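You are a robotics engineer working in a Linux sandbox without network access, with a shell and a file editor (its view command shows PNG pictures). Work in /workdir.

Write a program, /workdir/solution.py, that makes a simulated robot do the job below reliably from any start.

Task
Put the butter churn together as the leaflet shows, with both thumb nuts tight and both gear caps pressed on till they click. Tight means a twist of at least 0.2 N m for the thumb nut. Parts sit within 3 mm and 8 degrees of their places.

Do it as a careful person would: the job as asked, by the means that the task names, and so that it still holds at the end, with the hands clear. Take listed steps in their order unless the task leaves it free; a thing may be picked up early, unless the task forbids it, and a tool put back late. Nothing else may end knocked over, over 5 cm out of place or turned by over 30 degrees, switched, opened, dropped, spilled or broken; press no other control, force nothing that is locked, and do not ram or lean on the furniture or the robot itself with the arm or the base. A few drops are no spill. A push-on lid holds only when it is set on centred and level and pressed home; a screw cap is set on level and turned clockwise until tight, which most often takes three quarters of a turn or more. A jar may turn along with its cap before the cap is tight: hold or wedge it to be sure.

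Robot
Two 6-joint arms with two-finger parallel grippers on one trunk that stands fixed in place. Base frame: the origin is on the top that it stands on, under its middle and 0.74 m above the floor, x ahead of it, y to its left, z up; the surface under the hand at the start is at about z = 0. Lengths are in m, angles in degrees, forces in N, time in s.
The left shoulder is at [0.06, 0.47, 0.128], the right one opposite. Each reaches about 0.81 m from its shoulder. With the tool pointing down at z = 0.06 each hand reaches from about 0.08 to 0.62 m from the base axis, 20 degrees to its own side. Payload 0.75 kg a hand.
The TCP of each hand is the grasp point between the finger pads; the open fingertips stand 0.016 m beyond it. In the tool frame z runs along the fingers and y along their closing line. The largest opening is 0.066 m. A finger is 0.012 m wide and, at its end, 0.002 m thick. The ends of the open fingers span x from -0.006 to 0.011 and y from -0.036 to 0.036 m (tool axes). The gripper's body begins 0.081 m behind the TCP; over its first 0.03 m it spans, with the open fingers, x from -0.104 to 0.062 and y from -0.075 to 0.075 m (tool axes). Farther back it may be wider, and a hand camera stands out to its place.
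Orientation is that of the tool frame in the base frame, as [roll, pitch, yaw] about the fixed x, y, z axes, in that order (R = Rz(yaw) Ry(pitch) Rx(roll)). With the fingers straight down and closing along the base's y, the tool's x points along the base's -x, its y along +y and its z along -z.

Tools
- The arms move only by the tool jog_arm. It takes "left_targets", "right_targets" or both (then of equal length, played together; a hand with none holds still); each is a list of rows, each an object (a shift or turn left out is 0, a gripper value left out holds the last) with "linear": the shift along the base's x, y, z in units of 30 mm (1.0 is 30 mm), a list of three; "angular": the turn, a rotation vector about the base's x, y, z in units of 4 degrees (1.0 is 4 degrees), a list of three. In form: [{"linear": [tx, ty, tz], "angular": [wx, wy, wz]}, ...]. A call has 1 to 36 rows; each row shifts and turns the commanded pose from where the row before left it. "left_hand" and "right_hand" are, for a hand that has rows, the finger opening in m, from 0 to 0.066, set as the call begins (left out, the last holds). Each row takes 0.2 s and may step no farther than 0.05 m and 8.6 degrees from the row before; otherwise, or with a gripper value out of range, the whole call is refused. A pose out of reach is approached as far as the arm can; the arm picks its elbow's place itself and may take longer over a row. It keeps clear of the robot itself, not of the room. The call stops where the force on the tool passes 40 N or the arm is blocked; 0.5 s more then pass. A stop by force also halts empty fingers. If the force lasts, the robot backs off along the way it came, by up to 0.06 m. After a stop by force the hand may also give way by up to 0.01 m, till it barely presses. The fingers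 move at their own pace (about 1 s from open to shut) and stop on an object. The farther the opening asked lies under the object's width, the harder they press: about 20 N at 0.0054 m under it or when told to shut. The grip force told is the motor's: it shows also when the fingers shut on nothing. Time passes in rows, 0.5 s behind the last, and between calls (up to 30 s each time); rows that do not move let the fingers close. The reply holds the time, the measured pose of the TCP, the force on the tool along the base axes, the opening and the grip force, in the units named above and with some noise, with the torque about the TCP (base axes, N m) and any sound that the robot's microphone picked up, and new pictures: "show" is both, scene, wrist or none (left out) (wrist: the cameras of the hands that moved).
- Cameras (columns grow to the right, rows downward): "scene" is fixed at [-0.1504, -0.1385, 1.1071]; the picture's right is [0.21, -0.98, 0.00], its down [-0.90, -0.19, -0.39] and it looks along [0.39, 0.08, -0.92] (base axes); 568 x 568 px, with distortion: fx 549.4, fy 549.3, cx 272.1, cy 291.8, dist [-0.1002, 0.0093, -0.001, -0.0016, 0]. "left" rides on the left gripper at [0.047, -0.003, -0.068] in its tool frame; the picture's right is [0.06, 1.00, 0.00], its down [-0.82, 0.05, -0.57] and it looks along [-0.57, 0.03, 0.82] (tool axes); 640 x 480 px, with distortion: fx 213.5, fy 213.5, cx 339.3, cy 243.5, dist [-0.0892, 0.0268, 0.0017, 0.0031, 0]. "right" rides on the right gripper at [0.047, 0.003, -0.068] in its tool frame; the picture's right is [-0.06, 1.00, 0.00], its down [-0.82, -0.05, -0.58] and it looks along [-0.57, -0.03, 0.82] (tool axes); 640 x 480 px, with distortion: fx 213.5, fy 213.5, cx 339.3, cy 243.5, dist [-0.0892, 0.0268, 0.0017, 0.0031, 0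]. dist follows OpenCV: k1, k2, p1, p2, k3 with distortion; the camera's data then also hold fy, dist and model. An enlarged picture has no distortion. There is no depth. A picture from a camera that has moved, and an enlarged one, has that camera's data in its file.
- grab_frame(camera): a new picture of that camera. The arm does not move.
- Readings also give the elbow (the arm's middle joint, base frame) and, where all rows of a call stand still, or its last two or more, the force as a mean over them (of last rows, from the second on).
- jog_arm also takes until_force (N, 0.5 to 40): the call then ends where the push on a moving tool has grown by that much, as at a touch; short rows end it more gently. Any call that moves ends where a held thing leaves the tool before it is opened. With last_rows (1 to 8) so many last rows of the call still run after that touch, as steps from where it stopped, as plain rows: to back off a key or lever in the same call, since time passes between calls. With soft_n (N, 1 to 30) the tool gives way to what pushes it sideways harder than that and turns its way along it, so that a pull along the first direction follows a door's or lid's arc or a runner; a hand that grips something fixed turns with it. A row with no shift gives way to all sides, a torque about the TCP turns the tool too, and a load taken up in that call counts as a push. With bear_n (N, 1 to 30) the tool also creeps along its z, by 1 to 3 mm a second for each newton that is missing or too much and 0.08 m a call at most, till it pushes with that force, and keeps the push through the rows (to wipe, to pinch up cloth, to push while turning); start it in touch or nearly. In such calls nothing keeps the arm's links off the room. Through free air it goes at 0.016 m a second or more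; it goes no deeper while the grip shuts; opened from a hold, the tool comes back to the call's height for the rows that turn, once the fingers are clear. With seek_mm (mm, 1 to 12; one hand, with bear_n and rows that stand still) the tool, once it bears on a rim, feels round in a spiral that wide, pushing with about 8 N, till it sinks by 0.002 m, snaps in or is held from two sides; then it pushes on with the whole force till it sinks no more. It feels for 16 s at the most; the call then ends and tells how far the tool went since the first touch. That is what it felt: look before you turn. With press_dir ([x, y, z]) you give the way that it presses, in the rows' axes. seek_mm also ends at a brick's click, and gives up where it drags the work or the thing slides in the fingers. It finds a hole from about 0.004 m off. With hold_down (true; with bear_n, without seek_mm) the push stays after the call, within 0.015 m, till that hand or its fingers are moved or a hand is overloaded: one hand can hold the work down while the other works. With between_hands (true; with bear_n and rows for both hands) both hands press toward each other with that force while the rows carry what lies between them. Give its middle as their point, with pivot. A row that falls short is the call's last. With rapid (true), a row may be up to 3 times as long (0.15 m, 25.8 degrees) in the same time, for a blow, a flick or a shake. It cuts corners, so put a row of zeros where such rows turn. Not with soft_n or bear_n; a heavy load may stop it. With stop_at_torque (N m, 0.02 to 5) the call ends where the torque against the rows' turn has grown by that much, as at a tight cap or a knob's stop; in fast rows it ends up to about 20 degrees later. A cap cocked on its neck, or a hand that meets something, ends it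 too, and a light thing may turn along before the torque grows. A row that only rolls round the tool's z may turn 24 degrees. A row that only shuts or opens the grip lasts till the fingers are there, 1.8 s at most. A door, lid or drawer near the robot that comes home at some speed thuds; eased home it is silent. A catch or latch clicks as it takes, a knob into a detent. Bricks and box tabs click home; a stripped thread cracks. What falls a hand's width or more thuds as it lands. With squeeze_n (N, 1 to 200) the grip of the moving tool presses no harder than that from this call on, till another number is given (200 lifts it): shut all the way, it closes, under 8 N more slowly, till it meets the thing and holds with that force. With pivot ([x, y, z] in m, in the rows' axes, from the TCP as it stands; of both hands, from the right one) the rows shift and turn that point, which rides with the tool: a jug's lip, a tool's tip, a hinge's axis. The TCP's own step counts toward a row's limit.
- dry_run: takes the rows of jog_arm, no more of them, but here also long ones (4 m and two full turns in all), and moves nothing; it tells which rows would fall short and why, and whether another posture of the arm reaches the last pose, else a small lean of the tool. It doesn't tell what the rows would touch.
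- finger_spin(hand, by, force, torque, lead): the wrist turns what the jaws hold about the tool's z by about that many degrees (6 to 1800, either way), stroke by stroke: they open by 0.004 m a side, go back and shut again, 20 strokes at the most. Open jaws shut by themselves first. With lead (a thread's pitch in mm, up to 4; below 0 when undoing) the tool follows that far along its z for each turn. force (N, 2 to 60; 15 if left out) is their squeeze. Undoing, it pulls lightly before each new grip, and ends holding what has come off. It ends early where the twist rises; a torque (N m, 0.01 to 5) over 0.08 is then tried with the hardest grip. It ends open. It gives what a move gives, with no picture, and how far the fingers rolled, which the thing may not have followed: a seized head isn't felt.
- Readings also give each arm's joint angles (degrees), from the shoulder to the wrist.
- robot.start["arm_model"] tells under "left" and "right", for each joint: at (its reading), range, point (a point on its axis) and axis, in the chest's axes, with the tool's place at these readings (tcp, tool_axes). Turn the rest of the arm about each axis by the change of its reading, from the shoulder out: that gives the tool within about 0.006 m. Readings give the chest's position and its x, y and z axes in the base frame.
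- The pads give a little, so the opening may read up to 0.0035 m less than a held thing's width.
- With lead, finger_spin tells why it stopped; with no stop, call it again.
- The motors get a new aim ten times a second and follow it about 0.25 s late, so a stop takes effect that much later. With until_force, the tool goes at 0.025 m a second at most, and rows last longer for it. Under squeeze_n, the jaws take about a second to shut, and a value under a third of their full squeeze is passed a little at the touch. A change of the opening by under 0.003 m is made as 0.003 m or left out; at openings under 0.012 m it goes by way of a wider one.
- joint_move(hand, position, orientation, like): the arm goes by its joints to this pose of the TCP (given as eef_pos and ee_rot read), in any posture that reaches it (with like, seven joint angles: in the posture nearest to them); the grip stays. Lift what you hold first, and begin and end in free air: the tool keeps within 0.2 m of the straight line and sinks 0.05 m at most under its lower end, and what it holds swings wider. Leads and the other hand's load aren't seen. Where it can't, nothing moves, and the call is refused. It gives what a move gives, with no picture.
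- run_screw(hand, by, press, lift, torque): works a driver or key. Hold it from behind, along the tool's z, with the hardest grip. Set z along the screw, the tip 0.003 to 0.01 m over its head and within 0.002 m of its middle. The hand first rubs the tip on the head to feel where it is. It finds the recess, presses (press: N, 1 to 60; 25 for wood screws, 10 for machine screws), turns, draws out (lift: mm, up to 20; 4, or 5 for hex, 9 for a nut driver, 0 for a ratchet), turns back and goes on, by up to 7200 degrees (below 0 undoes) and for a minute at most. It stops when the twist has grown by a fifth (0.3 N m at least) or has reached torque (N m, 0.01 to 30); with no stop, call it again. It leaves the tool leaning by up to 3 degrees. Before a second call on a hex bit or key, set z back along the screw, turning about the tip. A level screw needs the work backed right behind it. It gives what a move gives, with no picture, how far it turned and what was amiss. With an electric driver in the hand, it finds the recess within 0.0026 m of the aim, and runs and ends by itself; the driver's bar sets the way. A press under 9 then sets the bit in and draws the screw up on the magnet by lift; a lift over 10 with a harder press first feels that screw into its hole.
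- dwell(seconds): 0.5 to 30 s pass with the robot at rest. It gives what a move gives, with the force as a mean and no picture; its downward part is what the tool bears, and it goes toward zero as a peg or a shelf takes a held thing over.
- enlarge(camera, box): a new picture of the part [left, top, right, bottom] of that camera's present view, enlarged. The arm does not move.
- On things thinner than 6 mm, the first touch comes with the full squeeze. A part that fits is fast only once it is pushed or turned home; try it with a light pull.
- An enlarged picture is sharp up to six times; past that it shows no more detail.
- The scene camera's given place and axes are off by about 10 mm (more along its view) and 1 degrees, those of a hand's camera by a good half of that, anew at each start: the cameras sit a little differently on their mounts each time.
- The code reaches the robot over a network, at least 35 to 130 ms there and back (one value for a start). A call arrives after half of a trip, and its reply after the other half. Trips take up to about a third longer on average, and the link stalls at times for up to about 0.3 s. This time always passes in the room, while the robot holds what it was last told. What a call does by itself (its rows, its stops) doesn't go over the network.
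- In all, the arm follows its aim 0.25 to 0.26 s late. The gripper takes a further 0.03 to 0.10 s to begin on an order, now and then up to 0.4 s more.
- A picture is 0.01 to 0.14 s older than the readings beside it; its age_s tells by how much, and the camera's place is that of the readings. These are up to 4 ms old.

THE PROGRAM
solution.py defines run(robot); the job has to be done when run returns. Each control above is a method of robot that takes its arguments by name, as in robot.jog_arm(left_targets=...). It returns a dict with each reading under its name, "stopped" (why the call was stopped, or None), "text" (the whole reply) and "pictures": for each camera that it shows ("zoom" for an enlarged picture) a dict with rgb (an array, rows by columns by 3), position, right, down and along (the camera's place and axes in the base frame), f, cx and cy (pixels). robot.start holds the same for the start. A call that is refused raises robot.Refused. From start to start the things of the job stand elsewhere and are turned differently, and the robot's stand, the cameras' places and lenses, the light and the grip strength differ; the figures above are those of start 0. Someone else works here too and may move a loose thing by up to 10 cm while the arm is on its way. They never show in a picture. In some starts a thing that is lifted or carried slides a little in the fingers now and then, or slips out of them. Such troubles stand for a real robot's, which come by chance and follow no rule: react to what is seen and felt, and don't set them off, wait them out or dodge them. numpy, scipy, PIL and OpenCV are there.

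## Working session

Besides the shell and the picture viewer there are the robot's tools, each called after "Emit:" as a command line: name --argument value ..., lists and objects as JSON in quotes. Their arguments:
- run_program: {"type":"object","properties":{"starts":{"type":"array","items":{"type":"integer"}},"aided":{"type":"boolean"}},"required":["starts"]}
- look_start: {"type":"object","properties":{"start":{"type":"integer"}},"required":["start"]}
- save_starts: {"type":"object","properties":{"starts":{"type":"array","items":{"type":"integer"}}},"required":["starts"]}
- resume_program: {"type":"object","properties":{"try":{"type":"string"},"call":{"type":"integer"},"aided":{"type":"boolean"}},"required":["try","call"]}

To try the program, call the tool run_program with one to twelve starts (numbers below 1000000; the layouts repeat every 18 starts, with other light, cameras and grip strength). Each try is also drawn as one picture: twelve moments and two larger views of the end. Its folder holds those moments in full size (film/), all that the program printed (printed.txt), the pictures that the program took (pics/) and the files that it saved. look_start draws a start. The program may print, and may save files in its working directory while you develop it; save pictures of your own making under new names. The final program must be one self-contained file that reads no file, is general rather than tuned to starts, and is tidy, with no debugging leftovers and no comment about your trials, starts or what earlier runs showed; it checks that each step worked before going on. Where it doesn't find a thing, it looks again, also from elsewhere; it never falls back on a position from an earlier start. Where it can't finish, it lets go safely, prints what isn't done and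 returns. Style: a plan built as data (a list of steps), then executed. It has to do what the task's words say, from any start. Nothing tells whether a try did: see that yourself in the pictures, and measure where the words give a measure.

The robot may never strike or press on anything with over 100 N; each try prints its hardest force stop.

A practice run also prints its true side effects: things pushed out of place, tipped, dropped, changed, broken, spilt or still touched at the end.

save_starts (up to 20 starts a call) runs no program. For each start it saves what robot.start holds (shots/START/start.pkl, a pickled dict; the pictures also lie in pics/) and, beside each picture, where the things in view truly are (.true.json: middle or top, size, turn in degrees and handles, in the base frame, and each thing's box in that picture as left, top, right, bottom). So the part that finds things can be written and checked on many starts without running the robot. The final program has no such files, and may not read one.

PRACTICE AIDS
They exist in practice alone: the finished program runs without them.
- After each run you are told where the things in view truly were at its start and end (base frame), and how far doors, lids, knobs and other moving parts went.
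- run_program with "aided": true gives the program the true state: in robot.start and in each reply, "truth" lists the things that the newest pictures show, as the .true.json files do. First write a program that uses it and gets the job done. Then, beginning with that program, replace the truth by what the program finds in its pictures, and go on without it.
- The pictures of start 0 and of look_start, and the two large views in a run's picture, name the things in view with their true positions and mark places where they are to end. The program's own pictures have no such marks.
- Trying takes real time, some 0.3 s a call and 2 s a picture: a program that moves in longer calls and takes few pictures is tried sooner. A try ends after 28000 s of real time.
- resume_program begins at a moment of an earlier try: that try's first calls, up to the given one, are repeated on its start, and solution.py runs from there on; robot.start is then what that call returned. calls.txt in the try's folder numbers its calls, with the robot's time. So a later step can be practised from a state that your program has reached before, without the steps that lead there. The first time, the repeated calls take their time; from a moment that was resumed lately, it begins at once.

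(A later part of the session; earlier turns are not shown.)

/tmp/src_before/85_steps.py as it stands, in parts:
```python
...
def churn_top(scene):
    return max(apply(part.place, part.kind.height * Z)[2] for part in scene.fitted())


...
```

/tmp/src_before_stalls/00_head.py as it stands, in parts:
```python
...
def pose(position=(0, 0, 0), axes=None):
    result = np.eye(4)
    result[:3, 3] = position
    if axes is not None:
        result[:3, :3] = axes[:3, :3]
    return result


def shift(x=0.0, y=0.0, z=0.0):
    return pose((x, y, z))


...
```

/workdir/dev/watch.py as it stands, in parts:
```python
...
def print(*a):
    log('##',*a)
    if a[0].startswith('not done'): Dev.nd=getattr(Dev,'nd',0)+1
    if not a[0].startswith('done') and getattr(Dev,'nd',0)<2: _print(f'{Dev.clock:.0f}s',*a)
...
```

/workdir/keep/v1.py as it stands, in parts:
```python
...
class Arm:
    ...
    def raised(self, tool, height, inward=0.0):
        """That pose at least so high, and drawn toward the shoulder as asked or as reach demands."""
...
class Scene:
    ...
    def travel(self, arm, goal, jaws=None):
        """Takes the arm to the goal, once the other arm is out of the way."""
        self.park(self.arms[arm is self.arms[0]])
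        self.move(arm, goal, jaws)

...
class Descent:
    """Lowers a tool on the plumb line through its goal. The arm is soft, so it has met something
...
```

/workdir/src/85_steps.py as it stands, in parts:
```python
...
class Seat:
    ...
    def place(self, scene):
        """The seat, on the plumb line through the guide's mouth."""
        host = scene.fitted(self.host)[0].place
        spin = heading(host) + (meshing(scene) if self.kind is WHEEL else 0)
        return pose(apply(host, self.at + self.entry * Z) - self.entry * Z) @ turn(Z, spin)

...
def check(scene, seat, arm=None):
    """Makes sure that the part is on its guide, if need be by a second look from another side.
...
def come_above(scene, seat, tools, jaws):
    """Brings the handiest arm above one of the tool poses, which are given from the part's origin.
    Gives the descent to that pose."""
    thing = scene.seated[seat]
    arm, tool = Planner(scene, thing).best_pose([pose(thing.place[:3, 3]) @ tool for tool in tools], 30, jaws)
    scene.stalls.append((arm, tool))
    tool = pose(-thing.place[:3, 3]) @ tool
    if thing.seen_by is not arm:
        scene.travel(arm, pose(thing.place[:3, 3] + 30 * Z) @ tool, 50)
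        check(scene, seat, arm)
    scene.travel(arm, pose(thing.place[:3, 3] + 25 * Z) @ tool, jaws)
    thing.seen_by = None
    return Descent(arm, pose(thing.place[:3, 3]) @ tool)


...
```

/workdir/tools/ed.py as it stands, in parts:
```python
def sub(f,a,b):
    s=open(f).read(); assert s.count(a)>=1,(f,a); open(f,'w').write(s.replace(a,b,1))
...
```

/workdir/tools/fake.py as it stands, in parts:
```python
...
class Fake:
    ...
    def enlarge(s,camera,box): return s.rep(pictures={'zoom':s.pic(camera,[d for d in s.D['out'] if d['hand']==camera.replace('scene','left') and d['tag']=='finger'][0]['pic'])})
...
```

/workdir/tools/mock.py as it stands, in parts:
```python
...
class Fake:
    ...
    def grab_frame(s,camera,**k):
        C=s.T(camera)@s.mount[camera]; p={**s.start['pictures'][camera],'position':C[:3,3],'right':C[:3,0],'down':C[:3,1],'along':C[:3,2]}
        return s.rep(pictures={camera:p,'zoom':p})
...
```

```bash
cd /workdir && cat src/75_ways.py; cat dev/short.py; cat dev/full.py; cat tools/build.py
```

```text
# ---------------------------------------------------------------- choosing arm and grip

LEANS = (0, 10, -10, 20, -20, 30, -30, 40, -40, 50, -50, 60, -60, 75, -75, 90, -90, 110, -110, 135, -135)
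STEEPEST = 56


@dataclass
class Way:
    """How a part is to be carried: `grip` is its pose in the tool frame, `end` where it is let go.
    That is its seat if the way is `direct`, or else a spot where it can be taken anew."""

    cost: float = np.inf
    arm: Arm = None
    grip: np.ndarray = None
    jaws: float = 0.0
    end: np.ndarray = None
    direct: bool = False


def slant(tool):
    return angle_between(tool[:3, 2], -Z)


def laid(kind, spot, axes):
    """The part with those axes, resting on that spot."""
    x, y, _ = apply(axes, kind.middle)
    return pose(spot) @ shift(-x, -y, -apply(axes, kind.hull.corners)[:, 2].min()) @ axes


class Planner:
    """Weighs the ways to take a part and to put it somewhere. A paddle `sways` by some degrees as it
    settles in the fingers, so the arm has to have reach to spare."""

    def __init__(self, scene, thing):
        self.scene, self.thing, self.kind = scene, thing, thing.kind
        self.obstacles = scene.obstacles(thing)
        self.sways = (-5, 5) if self.kind is PADDLE and thing.grip is None else ()
        self.known = {}

    def strain(self, arm, tool, rise, jaws):
        """What it costs to come down to that pose from `rise` mm above: little where the arm is far
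        from its limits and from all obstacles."""
        key = (arm.name, rise, jaws, *np.round(tool[:3] * [20, 20, 20, 1]).ravel())
            tools = tool, shift(z=rise) @ tool
            slack = min(map(arm.slack, tools)) * all(arm.slack(tools[1] @ turn(Y, sway)) > 0 for sway in self.sways)
            body = min(self.scene.body_room(arm, end, self.obstacles) for end in tools) if slack > 2 else 0
            tips = self.scene.room(fingers(round(jaws)), tool, self.obstacles) if body > 3 else -np.inf
            self.known[key] = np.inf if tips < -1.5 else (
                25 / (slack - 1.5) + 30 / (body - 2) + 3 / max(tips, 0.8) + 10 * max(0.8 - tips, 0)
                + np.abs(arm.angles(tool)[[3, 5]]) @ [1 / 60, 1 / 120] + (slant(tool) / 20) ** 2)

    def best_pose(self, tools, rise, jaws):
        """The arm that gets to one of those poses most easily, and that pose."""
        options = [(self.strain(arm, tool, rise, jaws) + gap(arm.tool, tool) / 150 + self.scene.shyness(arm, tool),
                    arm, tool) for arm, tool in product(self.scene.arms, tools)]
        for cost, arm, tool in sorted(options, key=lambda option: option[0])[:20]:
            if cost < np.inf and arm.reaches(tool):
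                return arm, tool
        raise Setback(f"no hand gets to the {self.kind.name}")

    def best_end(self, arm, grip, ends):
        """The cheapest of the ends, which come as cost, place and height of the approach."""
        back = inverse(grip)
        options = [(cost + self.strain(arm, end @ back, rise, self.kind.width + 8) + self.scene.shyness(arm, end), end)
                   for cost, end, rise in ends if slant(end @ back) < STEEPEST or self.kind is SHAFT]
        return min(options, key=lambda option: option[0], default=(np.inf, None))

    def holds(self, start):
        """The tool poses that pinch the part in that place, each with a cost for how it leans against
        the part's axis; leaning fingers wedge between a paddle's blades and tip it. The fingertips are
        kept off the ground, and off what a tilted part leans on."""
        kind = self.kind
        tips = np.vstack(finger_points(FINGER_EDGE[1:4], kind.width))
        tilted = start is self.thing.place and self.thing.tilt > 8
        offsets = [(0, 0), (3, 0), (-2, 0), (0, 2.5), (3, 2.5)] if tilted else [(0, 0)]
        for lean, azimuth, (along, up) in product(LEANS, kind.azimuths, offsets):
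            point = kind.grip + (along + 3 * np.sin(np.radians(abs(lean))) * (abs(lean) < 60)) * Z
            point[2] = point[2] if abs(lean) <= 90 else kind.height - point[2]
            tool = start @ upright(point, azimuth, lean) @ pose(-PAD)
            if slant(tool) < STEEPEST and (abs(lean) > 45 or not along and not up):
                corners = apply(tool, tips)
                lift = max(up, 1.2 - np.min(corners[:, 2] - self.scene.ground(corners)))
                if lift < apply(start, point)[2] - corners[:, 2].min() - 2.3:
                    cost = min(abs(lean) / 20, 3) ** 2 + 2 * (lean < 0) + 20 * (kind is PADDLE and abs(lean) > 10)
                    yield cost + abs(along) / 2 + up, shift(z=lift) @ tool

    def best_way(self, start, ends_for, limit=np.inf):
        """The cheapest way from that place to one of the ends that a grip allows."""
        scene, kind, best = self.scene, self.kind, Way(limit)
        own = placed(start, kind.balls)
        holds = sorted(self.holds(start), key=lambda hold: hold[0] + (slant(hold[1]) / 20) ** 2)
        for (cost, tool), arm in product(holds, scene.arms):
            if start is self.thing.place:
                cost += 2 * (self.thing.seen_by not in (arm, None)) + scene.doubt(kind, arm, tool)
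            if cost + (slant(tool) / 20) ** 2 + 3 > best.cost:
                continue
            strain, jaws = min((self.strain(arm, tool, 40, kind.width + play) + 30 / play, kind.width + play)
                               for play in (16, 9))
            clears = (scene.room(fingers(round(jaws)), shift(z=up) @ tool, own) > 0.8 for up in (0, 6, 14))
            if cost + strain + 2 < best.cost and all(clears):
                grip = inverse(tool) @ start
                last, end = self.best_end(arm, grip, ends_for(grip))
                total = cost + strain + last
                if total < best.cost and all(map(arm.reaches, (tool, shift(z=40) @ tool, end @ inverse(grip)))):
                    best = Way(total, arm, grip, jaws, end)
        return best

    def spots(self, seat):
        """Bare places on the table or a board, those best for a change of grip first."""
        scene, radius = self.scene, np.clip(self.kind.radius, self.kind.height / 2, 75)
        sides = [place[1, 3] for place in scene.boards.values()]
        points = Map((120, min(sides) - 60), (420, max(sides) + 60), 15).points.reshape(-1, 2)
        points = np.c_[points, scene.ground(np.c_[points, 0 * points[:, 0]])]
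        girth = self.obstacles[:, 3] + np.clip(self.obstacles[:, 2] - 30, 0, 100) * 0.4
        free = np.array([np.min(np.linalg.norm(self.obstacles[:, :2] - point[:2], axis=1) - girth) for point in points])

        def effort(place, extra):
            """How far an arm has to reach out to serve both each of the points and that place."""
            shoulders = np.array([arm.linkage.shoulder[:2] for arm in scene.arms])
            to_points = np.linalg.norm(points[:, None, :2] - shoulders, axis=2)
            to_place = np.linalg.norm(place[:2] - shoulders, axis=1) + extra
            return np.maximum(to_points, np.maximum(to_place, 520)).min(1)

        rating = (effort(self.thing.middle, 0) + 2 * effort(seat[:3, 3], 30)
                  - np.minimum(free - radius, 45) + 0.05 * np.linalg.norm(points - self.thing.middle, axis=1))
        rating[(free < radius + 14) | (points[:, 2] > BOARD_HEIGHT)] = np.inf
        while np.isfinite(rating.min()):
            spot = points[rating.argmin()]
            rating[np.linalg.norm(points - spot, axis=1) < 40] = np.inf
            yield spot

    def rests(self, spot, seat):
        """How the part may wait on that spot, the best way first: turned as on its seat, or lying
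        with its top toward the nearer shoulder, from where a hand can stand it up."""
        standing, lying = turn(Z, heading(seat)), swing(Z, self.scene.homeward(spot))
        if self.kind is SHAFT:
            return [lying]
        return [standing, lying] if self.thing.tilt > 35 else [standing]

    def ends_on(self, spot, rest, grip):
        """Ways to set the part down so that it comes to that rest; it may be tipped a little as it
        is let go, and turned otherwise."""
        kind, closing, lying = self.kind, inverse(grip)[:3, 1], rest[2, 2] < 0.5
        tips = (0, 14, -14) if lying and kind is not SHAFT else (0, 14, -14, 28, -28)
        for angle, tip in product((90, -90) if lying else (0,), tips):
            if slant(turn(closing, angle + tip) @ inverse(grip)) < STEEPEST:
                for spin in range(0, 360, 15):
                    settled = turn(Z, spin) @ turn(closing, angle)
                    askew = twist(settled, rest) if kind.period == 360 else angle_between(settled[:3, 2], rest[:3, 2])
                    if askew < 40 or kind is SHAFT or not lying:
                        yield (tip / 10) ** 2 + (askew / 30) ** 2, laid(kind, spot, settled @ turn(closing, tip)), 30

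    def ends_anyhow(self, spot, seat, grip):
        """Ways to be rid of the part on that spot: at a rest if the grip allows it, or else as it hangs."""
        for rest in self.rests(spot, seat):
            yield from self.ends_on(spot, rest, grip)
        for azimuth in range(0, 360, 30):
            yield 40, laid(self.kind, spot, pose(axes=upright(spot, azimuth) @ grip)), 30

    def plan(self, seat):
        """The best way to the seat, or to a rest from which the remainder is easier."""
        start, place = self.thing.place, seat.place(self.scene)
        best = self.best_way(start, lambda grip: seat.ends(place))
        best.direct, total = True, best.cost
        for spot in islice(self.spots(place), 4 if best.cost > 18 else 0):
            ends_for, remainder = lambda grip: seat.ends(place), 0
            for rest in self.rests(spot, place):
                onward = self.best_way(laid(self.kind, spot, rest), ends_for, total - remainder - 13)
                if not onward.arm:
                    break
                ends_for, remainder = partial(self.ends_on, spot, rest), remainder + onward.cost + 8
                first = self.best_way(start, ends_for, total - remainder)
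                if first.arm:
                    best, total = first, first.cost + remainder
        return best
SETBACKS_FOR_A_STEP, SETBACKS_IN_ALL = 3, 6
_run=run
def run(robot):
    import traceback
    try: _run(Proxy(robot))
    except Exception as e: log(traceback.format_exc()); _print('CRASH',repr(e))
    _print('end',Dev.clock,'s',Dev.calls,'calls')
import sys,glob
parts=[open(f).read() for f in sorted(glob.glob('/workdir/src/*.py'))]
for f in sys.argv[1:]: parts.append('\n\n'+open(f).read())
open('/workdir/solution.py','w').write(''.join(parts))
compile(''.join(parts),'solution.py','exec'); print('built',sum(p.count('\n') for p in parts),'lines')
```

```bash
cd /workdir && sed -n 1686,1790p runs/039_start109/calls.txt | awk '{printf "%s %s %s; ", $1,$2,$4}'; echo; wc -l runs/039_start109/calls.txt; for d in runs/0{2,3}*_start*; do [ -f $d/log.txt ] && echo $d $(grep -c '## done' $d/log.txt) $(grep -c '## not done' $d/log.txt) "|" $(grep '## setback' $d/log.txt | grep slipped | sed 's/.*setback (\(.*\)):.*/\1/' | awk '{print $3 $4}' | tr '\n' ','); done
```

```text
1686 2076.9 jog_arm; 
1686 runs/039_start109/calls.txt
runs/020_start0 8 8 |
runs/020_start1 0 16 |
runs/020_start12 4 12 | lidonto,
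runs/020_start14 0 16 |
runs/020_start2 0 16 |
runs/020_start4 6 10 |
runs/021_start12 0 0 |
runs/021_start4 0 0 |
runs/022_start0 0 0 |
runs/022_start12 0 0 |
runs/022_start4 0 0 |
runs/023_start12 0 0 |
runs/024_start0 0 0 |
runs/024_start1 0 0 |
runs/024_start12 0 0 |
runs/024_start14 0 0 |
runs/024_start15 0 0 |
runs/024_start16 0 0 |
runs/024_start2 0 0 |
runs/024_start3 5 0 |
runs/024_start4 0 0 |
runs/024_start5 5 0 |
runs/024_start7 0 0 |
runs/024_start8 0 0 |
runs/025_start0 11 0 |
runs/025_start1 0 6 | shaftin,
runs/025_start12 9 0 | smallgear,
runs/025_start14 3 2 |
runs/025_start15 7 2 |
runs/025_start16 3 2 |
runs/025_start2 7 0 |
runs/025_start4 5 0 |
runs/025_start7 3 2 |
runs/025_start8 7 2 |
runs/026_start1 16 0 | bushinginto,
runs/026_start14 16 0 |
runs/026_start15 16 0 | bushinginto,smallgear,
runs/026_start16 16 0 | thumbnut,otherthumb,gearcap,
runs/026_start2 16 0 |
runs/026_start3 16 0 |
runs/026_start4 16 0 |
runs/026_start7 16 0 |
runs/027_start4 0 0 |
runs/028_start4 0 0 |
runs/029_start0 16 0 |
runs/029_start10 16 0 |
runs/029_start11 16 0 |
runs/029_start12 16 0 | otherthumb,
runs/029_start13 16 0 |
runs/029_start17 16 0 |
runs/029_start5 16 0 | crankwheel,
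runs/029_start6 16 0 | shaftin,spaceronto,otherthumb,
runs/029_start8 16 0 |
runs/029_start9 16 0 | paddleonto,othergear,
runs/030_start18 16 0 |
runs/030_start19 4 12 |
runs/030_start20 16 0 | paddleonto,paddleonto,
runs/030_start21 16 0 |
runs/030_start22 16 0 |
runs/030_start23 1 15 |
runs/030_start24 16 0 |
runs/030_start25 16 0 |
runs/030_start26 16 0 |
runs/030_start27 16 0 |
runs/031_start28 0 0 |
runs/031_start29 0 0 |
runs/031_start30 0 0 |
runs/031_start31 0 0 |
runs/031_start32 0 0 |
runs/031_start33 0 0 |
runs/031_start34 0 0 |
runs/031_start35 0 0 |
runs/031_start36 0 0 |
runs/031_start37 0 0 |
runs/031_start38 0 0 |
runs/031_start39 0 0 |
runs/032_start19 16 0 | otherpaddle,crankwheel,
runs/032_start23 16 0 |
runs/032_start28 16 0 | paddleonto,paddleonto,smallgear,
runs/032_start36 16 0 |
runs/032_start40 16 0 | spaceronto,spaceronto,
runs/032_start41 16 0 |
runs/032_start42 16 0 |
runs/032_start43 16 0 |
runs/032_start44 16 0 |
runs/032_start45 16 0 |
runs/033_start13 1 0 |
runs/033_start24 1 0 |
runs/033_start3 1 0 |
runs/033_start42 1 0 |
runs/033_start5 1 0 |
runs/033_start6 1 0 | lidonto,
runs/034_start46 16 0 |
runs/034_start47 16 0 | crankwheel,
runs/034_start48 16 0 |
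runs/034_start49 16 0 | thumbnut,otherthumb,smallgear,othergear,
runs/034_start50 16 0 |
runs/034_start51 3 13 | paddleonto,paddleonto,
runs/034_start52 16 0 |
runs/034_start53 16 0 |
runs/034_start59 16 0 | bushinginto,
runs/034_start60 16 0 | shaftin,crankwheel,othergear,
runs/035_start51 16 0 | thumbnut,smallgear,
runs/035_start54 16 0 |
runs/035_start55 3 13 |
runs/035_start56 3 13 | otherpaddle,otherpaddle,
runs/035_start57 16 0 | paddleonto,crankwheel,
runs/035_start58 16 0 |
runs/035_start61 16 0 |
runs/035_start62 16 0 |
runs/035_start63 16 0 |
runs/035_start69 16 0 | gearcap,
runs/036_start55 4 0 |
runs/036_start56 4 0 |
runs/036_start73 4 0 |
runs/036_start74 4 0 |
runs/036_start80 4 0 |
runs/036_start81 4 0 |
runs/036_start82 4 0 |
runs/036_start83 4 0 |
runs/036_start87 4 0 | paddleonto,otherpaddle,
runs/036_start88 4 0 |
runs/037_start80 0 0 |
runs/038_start80 0 0 |
```

```bash
cd /workdir && cat > solution.py <<'E'
def run(robot):
    r = robot.grab_frame(camera='right')
    print({k: robot.start[k] for k in robot.start if k.startswith('right_') and 'joint' not in k})
    r = robot.enlarge(camera='scene', box=[255, 205, 365, 315])
    for t in r.get('truth') or []:
        if t['name'] in ('crank wheel', 'small gear', 'churn stand'):
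            print(t)
E
```

```text
(no output)
```

Emit:
resume_program --try "039_start109" --call 1656 --aided true

```text
start 109: the program ran to its end; ended at 2034 s after 2 calls; force stops 0; side effects: churn wheel is still touched; picture: runs/041_start109/film.png
truly, at the start (base frame, m): churn stand middle [0.325, -0.051, 0.072], turned -86.0 degrees; dasher shaft middle [0.413, 0.32, 0.081], turned -90.0 degrees; churn paddle middle [0.278, 0.298, 0.023], turned -90.0 degrees; churn paddle middle [0.205, 0.177, 0.02], turned 67.0 degrees; paddle spacer middle [0.328, 0.094, 0.012], turned 2.0 degrees; churn lid middle [0.419, -0.336, 0.031], turned -89.0 degrees; shaft bushing middle [0.387, 0.246, 0.02], turned 159.0 degrees; small gear middle [0.451, -0.054, 0.006], turned 40.0 degrees; crank wheel middle [0.219, -0.491, 0.031], turned -148.0 degrees; gear cap middle [0.477, 0.396, 0.007], turned 162.0 degrees; thumb nut middle [0.34, -0.215, 0.019], turned 81.0 degrees; gear cap middle [0.452, 0.269, 0.019], turned 93.0 degrees; thumb nut middle [0.36, -0.484, 0.007], turned 39.0 degrees; dasher board middle [0.338, 0.235, 0.018], turned -90.0 degrees; lid board middle [0.355, -0.338, 0.006], turned -89.0 degrees; churn leaflet middle [0.621, -0.059, 0.133], turned -92.0 degrees
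truly, at the end (base frame, m): churn stand middle [0.323, -0.051, 0.072], turned -85.0 degrees; dasher shaft middle [0.324, -0.051, 0.091], turned 171.0 degrees; churn paddle middle [0.324, -0.052, 0.097], turned 172.0 degrees; churn paddle middle [0.324, -0.051, 0.061], turned 84.0 degrees; paddle spacer middle [0.324, -0.051, 0.079], turned 75.0 degrees; churn lid middle [0.325, -0.05, 0.137], turned -85.0 degrees; shaft bushing middle [0.324, -0.051, 0.126], turned 98.0 degrees; small gear middle [0.324, -0.052, 0.14], turned 74.0 degrees; crank wheel middle [0.38, -0.045, 0.158], turned -74.0 degrees; gear cap middle [0.38, -0.046, 0.156], turned -120.0 degrees; thumb nut middle [0.317, 0.027, 0.133], turned 54.0 degrees; gear cap middle [0.324, -0.052, 0.155], turned 25.0 degrees; thumb nut middle [0.33, -0.129, 0.133], turned 163.0 degrees; churn leaflet middle [0.621, -0.059, 0.133], turned -92.0 degrees; napkin middle [0.383, 0.61, 0.022], its own corners [[0.381, 0.504, 0.001], [0.323, 0.572, 0.001], [0.449, 0.689, 0.001], [0.407, 0.615, 0.043]], 23% lying open; lid board middle [0.355, -0.338, 0.006], turned -89.0 degrees
{'right_eef_pos': [0.3796, -0.0509, 0.1995], 'right_ee_rot': [178.6, 19.4, -152.1], 'right_wrist_force': [-1.6, -5.7, 0.0], 'right_wrist_torque': [-0.05, -0.05, -0.01], 'right_opening': 0.0503, 'right_grip_force': 0.9, 'right_elbow': [0.1539, -0.3331, 0.3849]}
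{'name': 'churn stand', 'centre': [0.323, -0.051, 0.072], 'size': [0.2, 0.14, 0.144], 'yaw': -85.0, 'tilt': 0, 'foot_top_z': [0.0, 0.144]}
{'name': 'small gear', 'centre': [0.324, -0.052, 0.14], 'size': [0.034, 0.034, 0.012], 'yaw': 74.0, 'tilt': 0, 'foot_top_z': [0.134, 0.146]}
{'name': 'crank wheel', 'centre': [0.38, -0.045, 0.158], 'size': [0.084, 0.084, 0.046], 'yaw': -74.0, 'tilt': 4, 'foot_top_z': [0.132, 0.185]}
```

```bash
cd /workdir && python3 - <<'E'
exec(open('/workdir/tools/ed.py').read())
sub('src/85_steps.py','''    tool = pose(-thing.place[:3, 3]) @ tool
    if thing.seen_by is not arm:
        scene.travel(arm, pose(thing.place[:3, 3] + 30 * Z) @ tool, 50)
        check(scene, seat, arm)
    scene.travel(arm, pose(thing.place[:3, 3] + 25 * Z) @ tool, jaws)
    thing.seen_by = None
    return Descent(arm, pose(thing.place[:3, 3]) @ tool)
''','''    from_part = pose(-thing.place[:3, 3]) @ tool
    if thing.seen_by is not arm:
        scene.travel(arm, arm.raised(tool, churn_top(scene) + 45), 50)
        check(scene, seat, arm)
    goal, thing.seen_by = pose(thing.place[:3, 3]) @ from_part, None
    scene.travel(arm, shift(z=25) @ goal, jaws)
    return Descent(arm, goal)
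''')
E
grep -n '.\{121,\}' src/*.py; python3 tools/build.py && diff keep/v1.py solution.py; cat src/00_head.py | head -50; cat src/72_search.py
```

```text
built 2488 lines
2316c2316
<     tool = pose(-thing.place[:3, 3]) @ tool
---
>     from_part = pose(-thing.place[:3, 3]) @ tool
2318c2318
<         scene.travel(arm, pose(thing.place[:3, 3] + 30 * Z) @ tool, 50)
---
>         scene.travel(arm, arm.raised(tool, churn_top(scene) + 45), 50)
2320,2322c2320,2322
<     scene.travel(arm, pose(thing.place[:3, 3] + 25 * Z) @ tool, jaws)
<     thing.seen_by = None
<     return Descent(arm, pose(thing.place[:3, 3]) @ tool)
---
>     goal, thing.seen_by = pose(thing.place[:3, 3]) @ from_part, None
>     scene.travel(arm, shift(z=25) @ goal, jaws)
>     return Descent(arm, goal)
"""Assembles the butter churn as its leaflet shows.

Lengths are in mm and poses are 4 x 4 matrices. Every part has an edge model that is fitted to
enlarged pictures of the hand cameras: where it lies, how it sits in the fingers and whether it
has gone home. The job itself is the list PLAN at the end of the file.
"""
from contextlib import suppress
from copy import copy
from dataclasses import dataclass
from functools import lru_cache, partial
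from itertools import combinations, islice, product

import cv2
import numpy as np
from scipy.spatial import ConvexHull
from scipy.spatial.transform import Rotation

cv2.setNumThreads(1)


class Setback(Exception):
    """Something did not go as planned, and the step has to be begun anew."""


class Lost(Setback):
    """A thing is not where it was thought to be, so the table has to be searched again."""


class Bump(Lost):
    """An arm has run into something that was not known to be there."""


class Doubt(Setback):
    """A fastening looks right, but the hand has not felt or heard that it holds."""


# ---------------------------------------------------------------- poses

X, Y, Z = np.eye(3)


def unit(v):
    v = np.asarray(v, float)
    return v / np.maximum(np.linalg.norm(v, axis=-1, keepdims=True), 1e-12)


def limited(v, length):
    return unit(v) * min(np.linalg.norm(v), length)




# ---------------------------------------------------------------- searching the table

LOOKOUTS = ((280, 620, 15), (300, 470, 0), (190, 310, 0), (330, 290, 45), (350, 100, -10), (200, 90, -50),
            (250, 260, -80))
LEFT_LIMIT, WORK_WIDTH = 535, 330
HUES = {  # redness and blueness as compared with the table's, and their spread
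    "red": (1.09, 0.05, 0.3), "green": (-0.85, -0.43, 0.3), "blue": (-0.46, 0.75, 0.25), "brass": (0.02, -0.5, 0.18),
    "white": (-0.14, 0.28, 0.1), "table": (0.03, 0.02, 0.13), "drab": (0.03, 0.02, 0.35),
}


def look_around(scene):
    """A round of pictures from both hands; each round is taken from somewhat other places."""
    dx, dy = polar(25 * (scene.surveys > 0), 137.5 * scene.surveys)
    swivel = 15 * ((scene.surveys + 1) % 3 - 1)
    scene.surveys += 1
    views = []
    for arm in scene.arms:
        scene.park(arm)
    for arm, side in zip(scene.arms, (1, -1)):
        for x, y, azimuth in LOOKOUTS:
            if arm.mount_score < 0.85:
                locate_camera(arm)
            scene.travel(arm, upright((x + dx, min(side * y + dy, LEFT_LIMIT), 255), side * azimuth + swivel), 66)
            views.append(arm.survey_picture())
    return views


def tones(scene, views):
    """For each view an image of redness, blueness and brightness, as compared with the table's."""
    sides = [place[1, 3] for place in scene.boards.values()]
    table = Map((100, min(sides) - 150), (460, max(sides) + 150), 8)
    bare = scene.ground(np.dstack([table.points, table.points[..., :1]])) == 0
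    images = [tone(view) for view in views]
    samples = {arm: [] for arm in scene.arms}
    for view, image in zip(views, images):
        flat, seen = table.sample(view, image, 0)
        samples[view.arm].append(flat[seen & bare])
    medians = {arm: np.median(np.vstack(found), 0) for arm, found in samples.items()}
    return [image - medians[view.arm] for view, image in zip(views, images)]


class Chart(Map):
    """What a round of pictures shows at one height, seen from above: how much each spot has each
    hue and, as "wood", how much it stands out from its ground."""

    def __init__(self, scene, views, images, low, high, height):
        super().__init__(low, high, 2)
        self.height = height
        self.ground = scene.ground(np.dstack([self.points, self.points[..., :1]])).astype(np.float32)
        plain = cv2.morphologyEx(self.ground, cv2.MORPH_GRADIENT, np.ones((9, 9))) == 0
        self.cues, total = dict.fromkeys([*HUES, "wood"], 0), 0.02
        for view, image in zip(views, images):
            flat, seen = self.sample(view, image, height)
            redness, blueness, light = np.moveaxis(flat, 2, 0)
            aslant = np.sum((self.points - view.eye[:2]) ** 2, 2, dtype=np.float32) / (view.eye[2] - height) ** 2
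            weight = seen / (1 + aslant) ** 3
            total += weight
            for hue, (red, blue, spread) in HUES.items():
                self.cues[hue] += weight * np.exp(-((redness - red) ** 2 + (blueness - blue) ** 2) / (2 * spread ** 2))
            board = self.ground == BOARD_HEIGHT
            for region in (seen & board, seen & ~board):
                light = light - region * (np.median(light[region]) if region.any() else 0)
            level = cv2.medianBlur(np.clip(128 + 100 * light * seen, 0, 255).astype(np.uint8), 35) / 100 - 1.28
            self.cues["wood"] += weight * np.where(plain, np.clip(np.abs(light - level) / 0.22 - 0.25, 0, 1), 0.15)
        self.cues = {name: np.float32(cue / total) for name, cue in self.cues.items()}
        self.cues["foreign"], dyed = (np.float32(1 - 0.02 / total - self.cues[hue]) for hue in ("table", "drab"))
        self.cues["brass"] += 0.4 * self.cues["white"]
        busy = ((dyed > 0.5) | (self.cues["wood"] > 0.5) & (self.ground == 0)) & ~on_feet(scene.arms, self.points, 15)
        self.cloth = np.uint8(busy)
        for operation, size in ((cv2.MORPH_CLOSE, 13), (cv2.MORPH_OPEN, 21)):
            disc = cv2.getStructuringElement(cv2.MORPH_ELLIPSE, (size, size))
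            self.cloth = cv2.morphologyEx(self.cloth, operation, disc)

    def match(self, cue, shape, reach):
        """How much more of the cue lies where the shape is 1 than where it is -1, for each spot."""
        stencil = self.stencil(shape, reach)
        stencil = np.where(stencil > 0, 1 / np.sum(stencil > 0), stencil / np.sum(stencil < 0))
        return cv2.filter2D(self.cues[cue], -1, stencil, borderType=cv2.BORDER_CONSTANT)

    def hints(self, kind):
        """Score, middle and turn of the spots that look like a part of that kind."""
        lying = [turn(Z, spin) @ turn(Y, 90) for spin in range(0, 180, 9)]
        turns = {PADDLE: spins(kind), SHAFT: lying}.get(kind, [np.eye(4)])

        def outline(axes, points):
            below = np.c_[points.reshape(-1, 2), np.full(points[..., 0].size, -100)]
            inside = kind.shape.hides(apply(inverse(axes), below) + kind.middle, 1e6 * axes[2, :3])
            inside = inside.reshape(points.shape[:2])
            away = cv2.distanceTransform(np.uint8(~inside), cv2.DIST_L2, 3) * self.pitch
            return inside - 1.0 * ((away > 5) & (away < 16))

        scores = np.array([self.match(kind.hue, partial(outline, axes), int(kind.size) + 16) for axes in turns])
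        best = scores.max(0)
        cells = np.argwhere((best == cv2.dilate(best, np.ones((13, 13)))) & (best > 0.1))
        on_ground = self.ground + (5 if kind is SHAFT else kind.height / 2)
        heights = on_ground if self.height < 20 else np.full_like(best, self.height)
        return [(best[i, j], np.r_[self.points[i, j], heights[i, j]], turns[scores[:, i, j].argmax()])
                for i, j in cells]


def nearest_views(views, point, count=3):
    seeing = [view for view in views if view.shows(np.array([point]))[0]] or views
    return sorted(seeing, key=lambda view: np.linalg.norm(view.eye - point))[:count]


def votes(view, shape, place, shifts):
    """How well the shape's edges lie on the picture's, for each shift in a grid of them."""
    trace = Trace(view, shape, place, limit=120)
    if len(trace.points) < 8:
        return np.zeros(shifts.shape[:2])
    layers = np.array(view.image.edge_layers(3)) * view.free[::3, ::3]
    pixels = np.float32(view.project(apply(place, trace.points)[:, None, None] + shifts) / 3)
    return sum(weight * cv2.remap(layers[direction], grid, None, cv2.INTER_LINEAR)
               for weight, direction, grid in zip(trace.weight, trace.directions, pixels))


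def find_stand(scene, views):
    """The stand is looked for round its last place or, at first, between the boards."""
    middle = pose(np.mean([place[:3, 3] for place in scene.boards.values()], 0)) @ turn(Z, -90)
    if not scene.fitted():
        scene.things.insert(0, Thing(STAND, middle, fitted=True))
    last, shape = scene.fitted(STAND)[0].place, churn_shape(scene)
    near, guesses = nearest_views(views, last[:3, 3], 6), [last @ turn(Z, spin) for spin in range(-40, 41, 4)]
    shifts = np.pad(Map((-128, -128), (129, 129), 4).points, ((0, 0), (0, 0), (0, 1)))
    scores = np.array([sum(votes(view, shape, guess, shifts) for view in near) for guess in guesses])
    best = np.unravel_index(np.argsort(-scores, None)[:8], scores.shape)
    starts = [pose(shifts[i, j]) @ guesses[spin] for spin, i, j in zip(*best)]
    found = best_fit(near[:5], shape, starts, firmness(15, 1, 0.1, 5), 0, reaches=(10, 6, 4, 3, 2))
    if found.score < 0.25:
        raise Lost("the stand is not to be seen")
    move_churn(scene, found.place)


def find_leaflet(chart):
    """The place of the middle of the leaflet's foot."""
    def foot(spin, points):
        ahead, aside = np.moveaxis(points @ turn(Z, spin)[:2, :2], -1, 0)
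        behind, before = (ahead > 4) & (ahead < 40), (ahead < -4) & (ahead > -40)
        within, beside = np.abs(aside) < 205, np.abs(np.abs(aside) - 270) < 50
        return (behind & within) - 1.0 * (before & within | behind & beside)

    turns = range(-15, 16, 3)
    scores = np.array([chart.match("foreign", partial(foot, spin), 330) for spin in turns])
    scores *= chart.points[..., 0] > 400
    spin, *cell = np.unravel_index(scores.argmax(), scores.shape)
    return shift(*chart.points[tuple(cell)] - [4, 0]) @ turn(Z, turns[spin])


def out_of_bounds(scene, leaflet, points):
    """Which points lie on the robot's feet or behind the leaflet's foot."""
    ahead, aside, _ = apply(inverse(leaflet), points).T
    return (ahead > 0) & (np.abs(aside) < 260) | on_feet(scene.arms, points, 5)


def find_clutter(scene, chart, leaflet):
    """Balls for the leaflet and for other large things that have no part in the job."""
    heights = np.minimum(3 * chart.pitch * cv2.distanceTransform(chart.cloth, cv2.DIST_L2, 3), 55)[::5, ::5]
    points = np.dstack([chart.points[::5, ::5], heights - 5])[heights > 0]
    keep = ~out_of_bounds(scene, leaflet, points)
    for thing in scene.things:
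        keep &= np.linalg.norm((points - thing.middle)[:, :2], axis=1) > thing.kind.size + 25
    return np.vstack([placed(leaflet, LEAFLET_BALLS), np.c_[points[keep], np.full(keep.sum(), 5)]])


def find_parts(scene, views, charts, leaflet, wanted):
    """Puts a thing into the scene for each of the kinds, at its likeliest spot."""
    stand = scene.fitted(STAND)[0]
    cloth = cv2.blur(np.float32(charts[0].cloth), (35, 35))

    def explains(other, kind, middle):
        similar = kind.hue in (other.kind.hue, "wood") or {kind, other.kind} <= {*LOOKALIKES, WHEEL}
        reach = 8 if other.fitted and middle[2] > 20 else other.kind.radius + 8
        return similar and np.linalg.norm(other.middle - middle) < reach

    def credit(kind, score, middle):
        taken = any(explains(other, kind, middle) for other in scene.things)
        bearing = kind is BUSHING and middle[2] < 110 and np.linalg.norm((middle - stand.middle)[:2]) < 62
        aside = min(abs(middle[1] - board[1, 3]) for board in scene.boards.values()) > WORK_WIDTH
        if taken or bearing or aside or out_of_bounds(scene, leaflet, middle):
            return 0
        cell = tuple(np.clip((middle[:2] - charts[0].low) / charts[0].pitch, 0, np.array(cloth.shape) - 1).astype(int))
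        amid_cloth = cloth[cell] ** 2 * (kind not in (LID, WHEEL) and middle[2] < 25)
        return score * 0.3 ** (scene.letdowns(kind, middle) + 3 * amid_cloth + (middle[2] > 25) / 3)

    def sightings(kind):
        hints = [hint for chart in (charts if kind.hue != "wood" else charts[:1]) for hint in chart.hints(kind)]
        if kind is SHAFT:
            hints.append((1, apply(scene.boards["dasher board"], (*HOLDER, HOLDER_FLOOR)) + kind.middle, np.eye(4)))
        rated = sorted(((credit(kind, *hint[:2]), *hint[1:]) for hint in hints), key=lambda hint: -hint[0])
        for rating, middle, axes in [hint for hint in rated[:7] if hint[0] > 0.05 * rated[0][0]]:
            turns = [axes, axes @ turn(Y, 180)] if axes[2, 2] < 0.5 else [axes] if kind is PADDLE else spins(kind)
            guesses = [pose(middle) @ axes @ pose(-kind.middle) for axes in turns]
            found = best_fit(nearest_views(views, middle), kind.shape, guesses, firmness(5, 3, 3, 6), 8, reaches=FAR)
            yield np.log(found.score * rating + 1e-6), Thing(kind, found.place)

    def worth(choice):
        things = [thing for _, thing in choice if thing]
        clashes = sum(np.linalg.norm(a.middle - b.middle) < a.kind.radius + 4 for a, b in combinations(things, 2))
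        return sum(value for value, _ in choice) - 100 * clashes

    for group in ((LID,), (WHEEL,), (CAP,), (SPACER,), LOOKALIKES, (SHAFT,), (PADDLE,)):
        seen = {kind: [*sightings(kind), (-20, None)] for kind in group if kind in wanted}
        choice = max(product(*(seen[kind] for kind in wanted if kind in group)), key=worth)
        scene.things += [thing for _, thing in choice if thing]


def study(scene, views, wanted):
    find_stand(scene, views)
    scene.things = [thing for thing in scene.things if thing.fitted or thing in scene.seated.values()]
    images = tones(scene, views)
    middle = scene.fitted(STAND)[0].middle[:2]
    charts = [Chart(scene, views, images, (10, -830), (640, 830), 15)]
    if scene.surveys > 1:
        for height in (32, 60, 85, 110, 135, 155):
            charts.append(Chart(scene, views, images, middle - 130, middle + 130, height))
    leaflet = find_leaflet(charts[0])
    find_parts(scene, views, charts, leaflet, wanted)
    scene.clutter = find_clutter(scene, charts[0], leaflet)
    return charts, leaflet


def survey(scene, wanted):
    """Looks over the whole table for the boards, the stand, the leaflet and the wanted kinds of parts."""
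    views = look_around(scene)
    boards, score = calibrate(scene.arms, views)
    if score < 0.4:
        raise Lost("the boards are not to be seen")
    scene.boards = boards
    study(scene, views, wanted)
```

```bash
cd /workdir && cp solution.py keep/v2.py && md5sum solution.py && python3 -m pyflakes solution.py 2>/dev/null | head
```

```text
9d728809cc4b82ab4c38b4ce2da1ab60  solution.py
```

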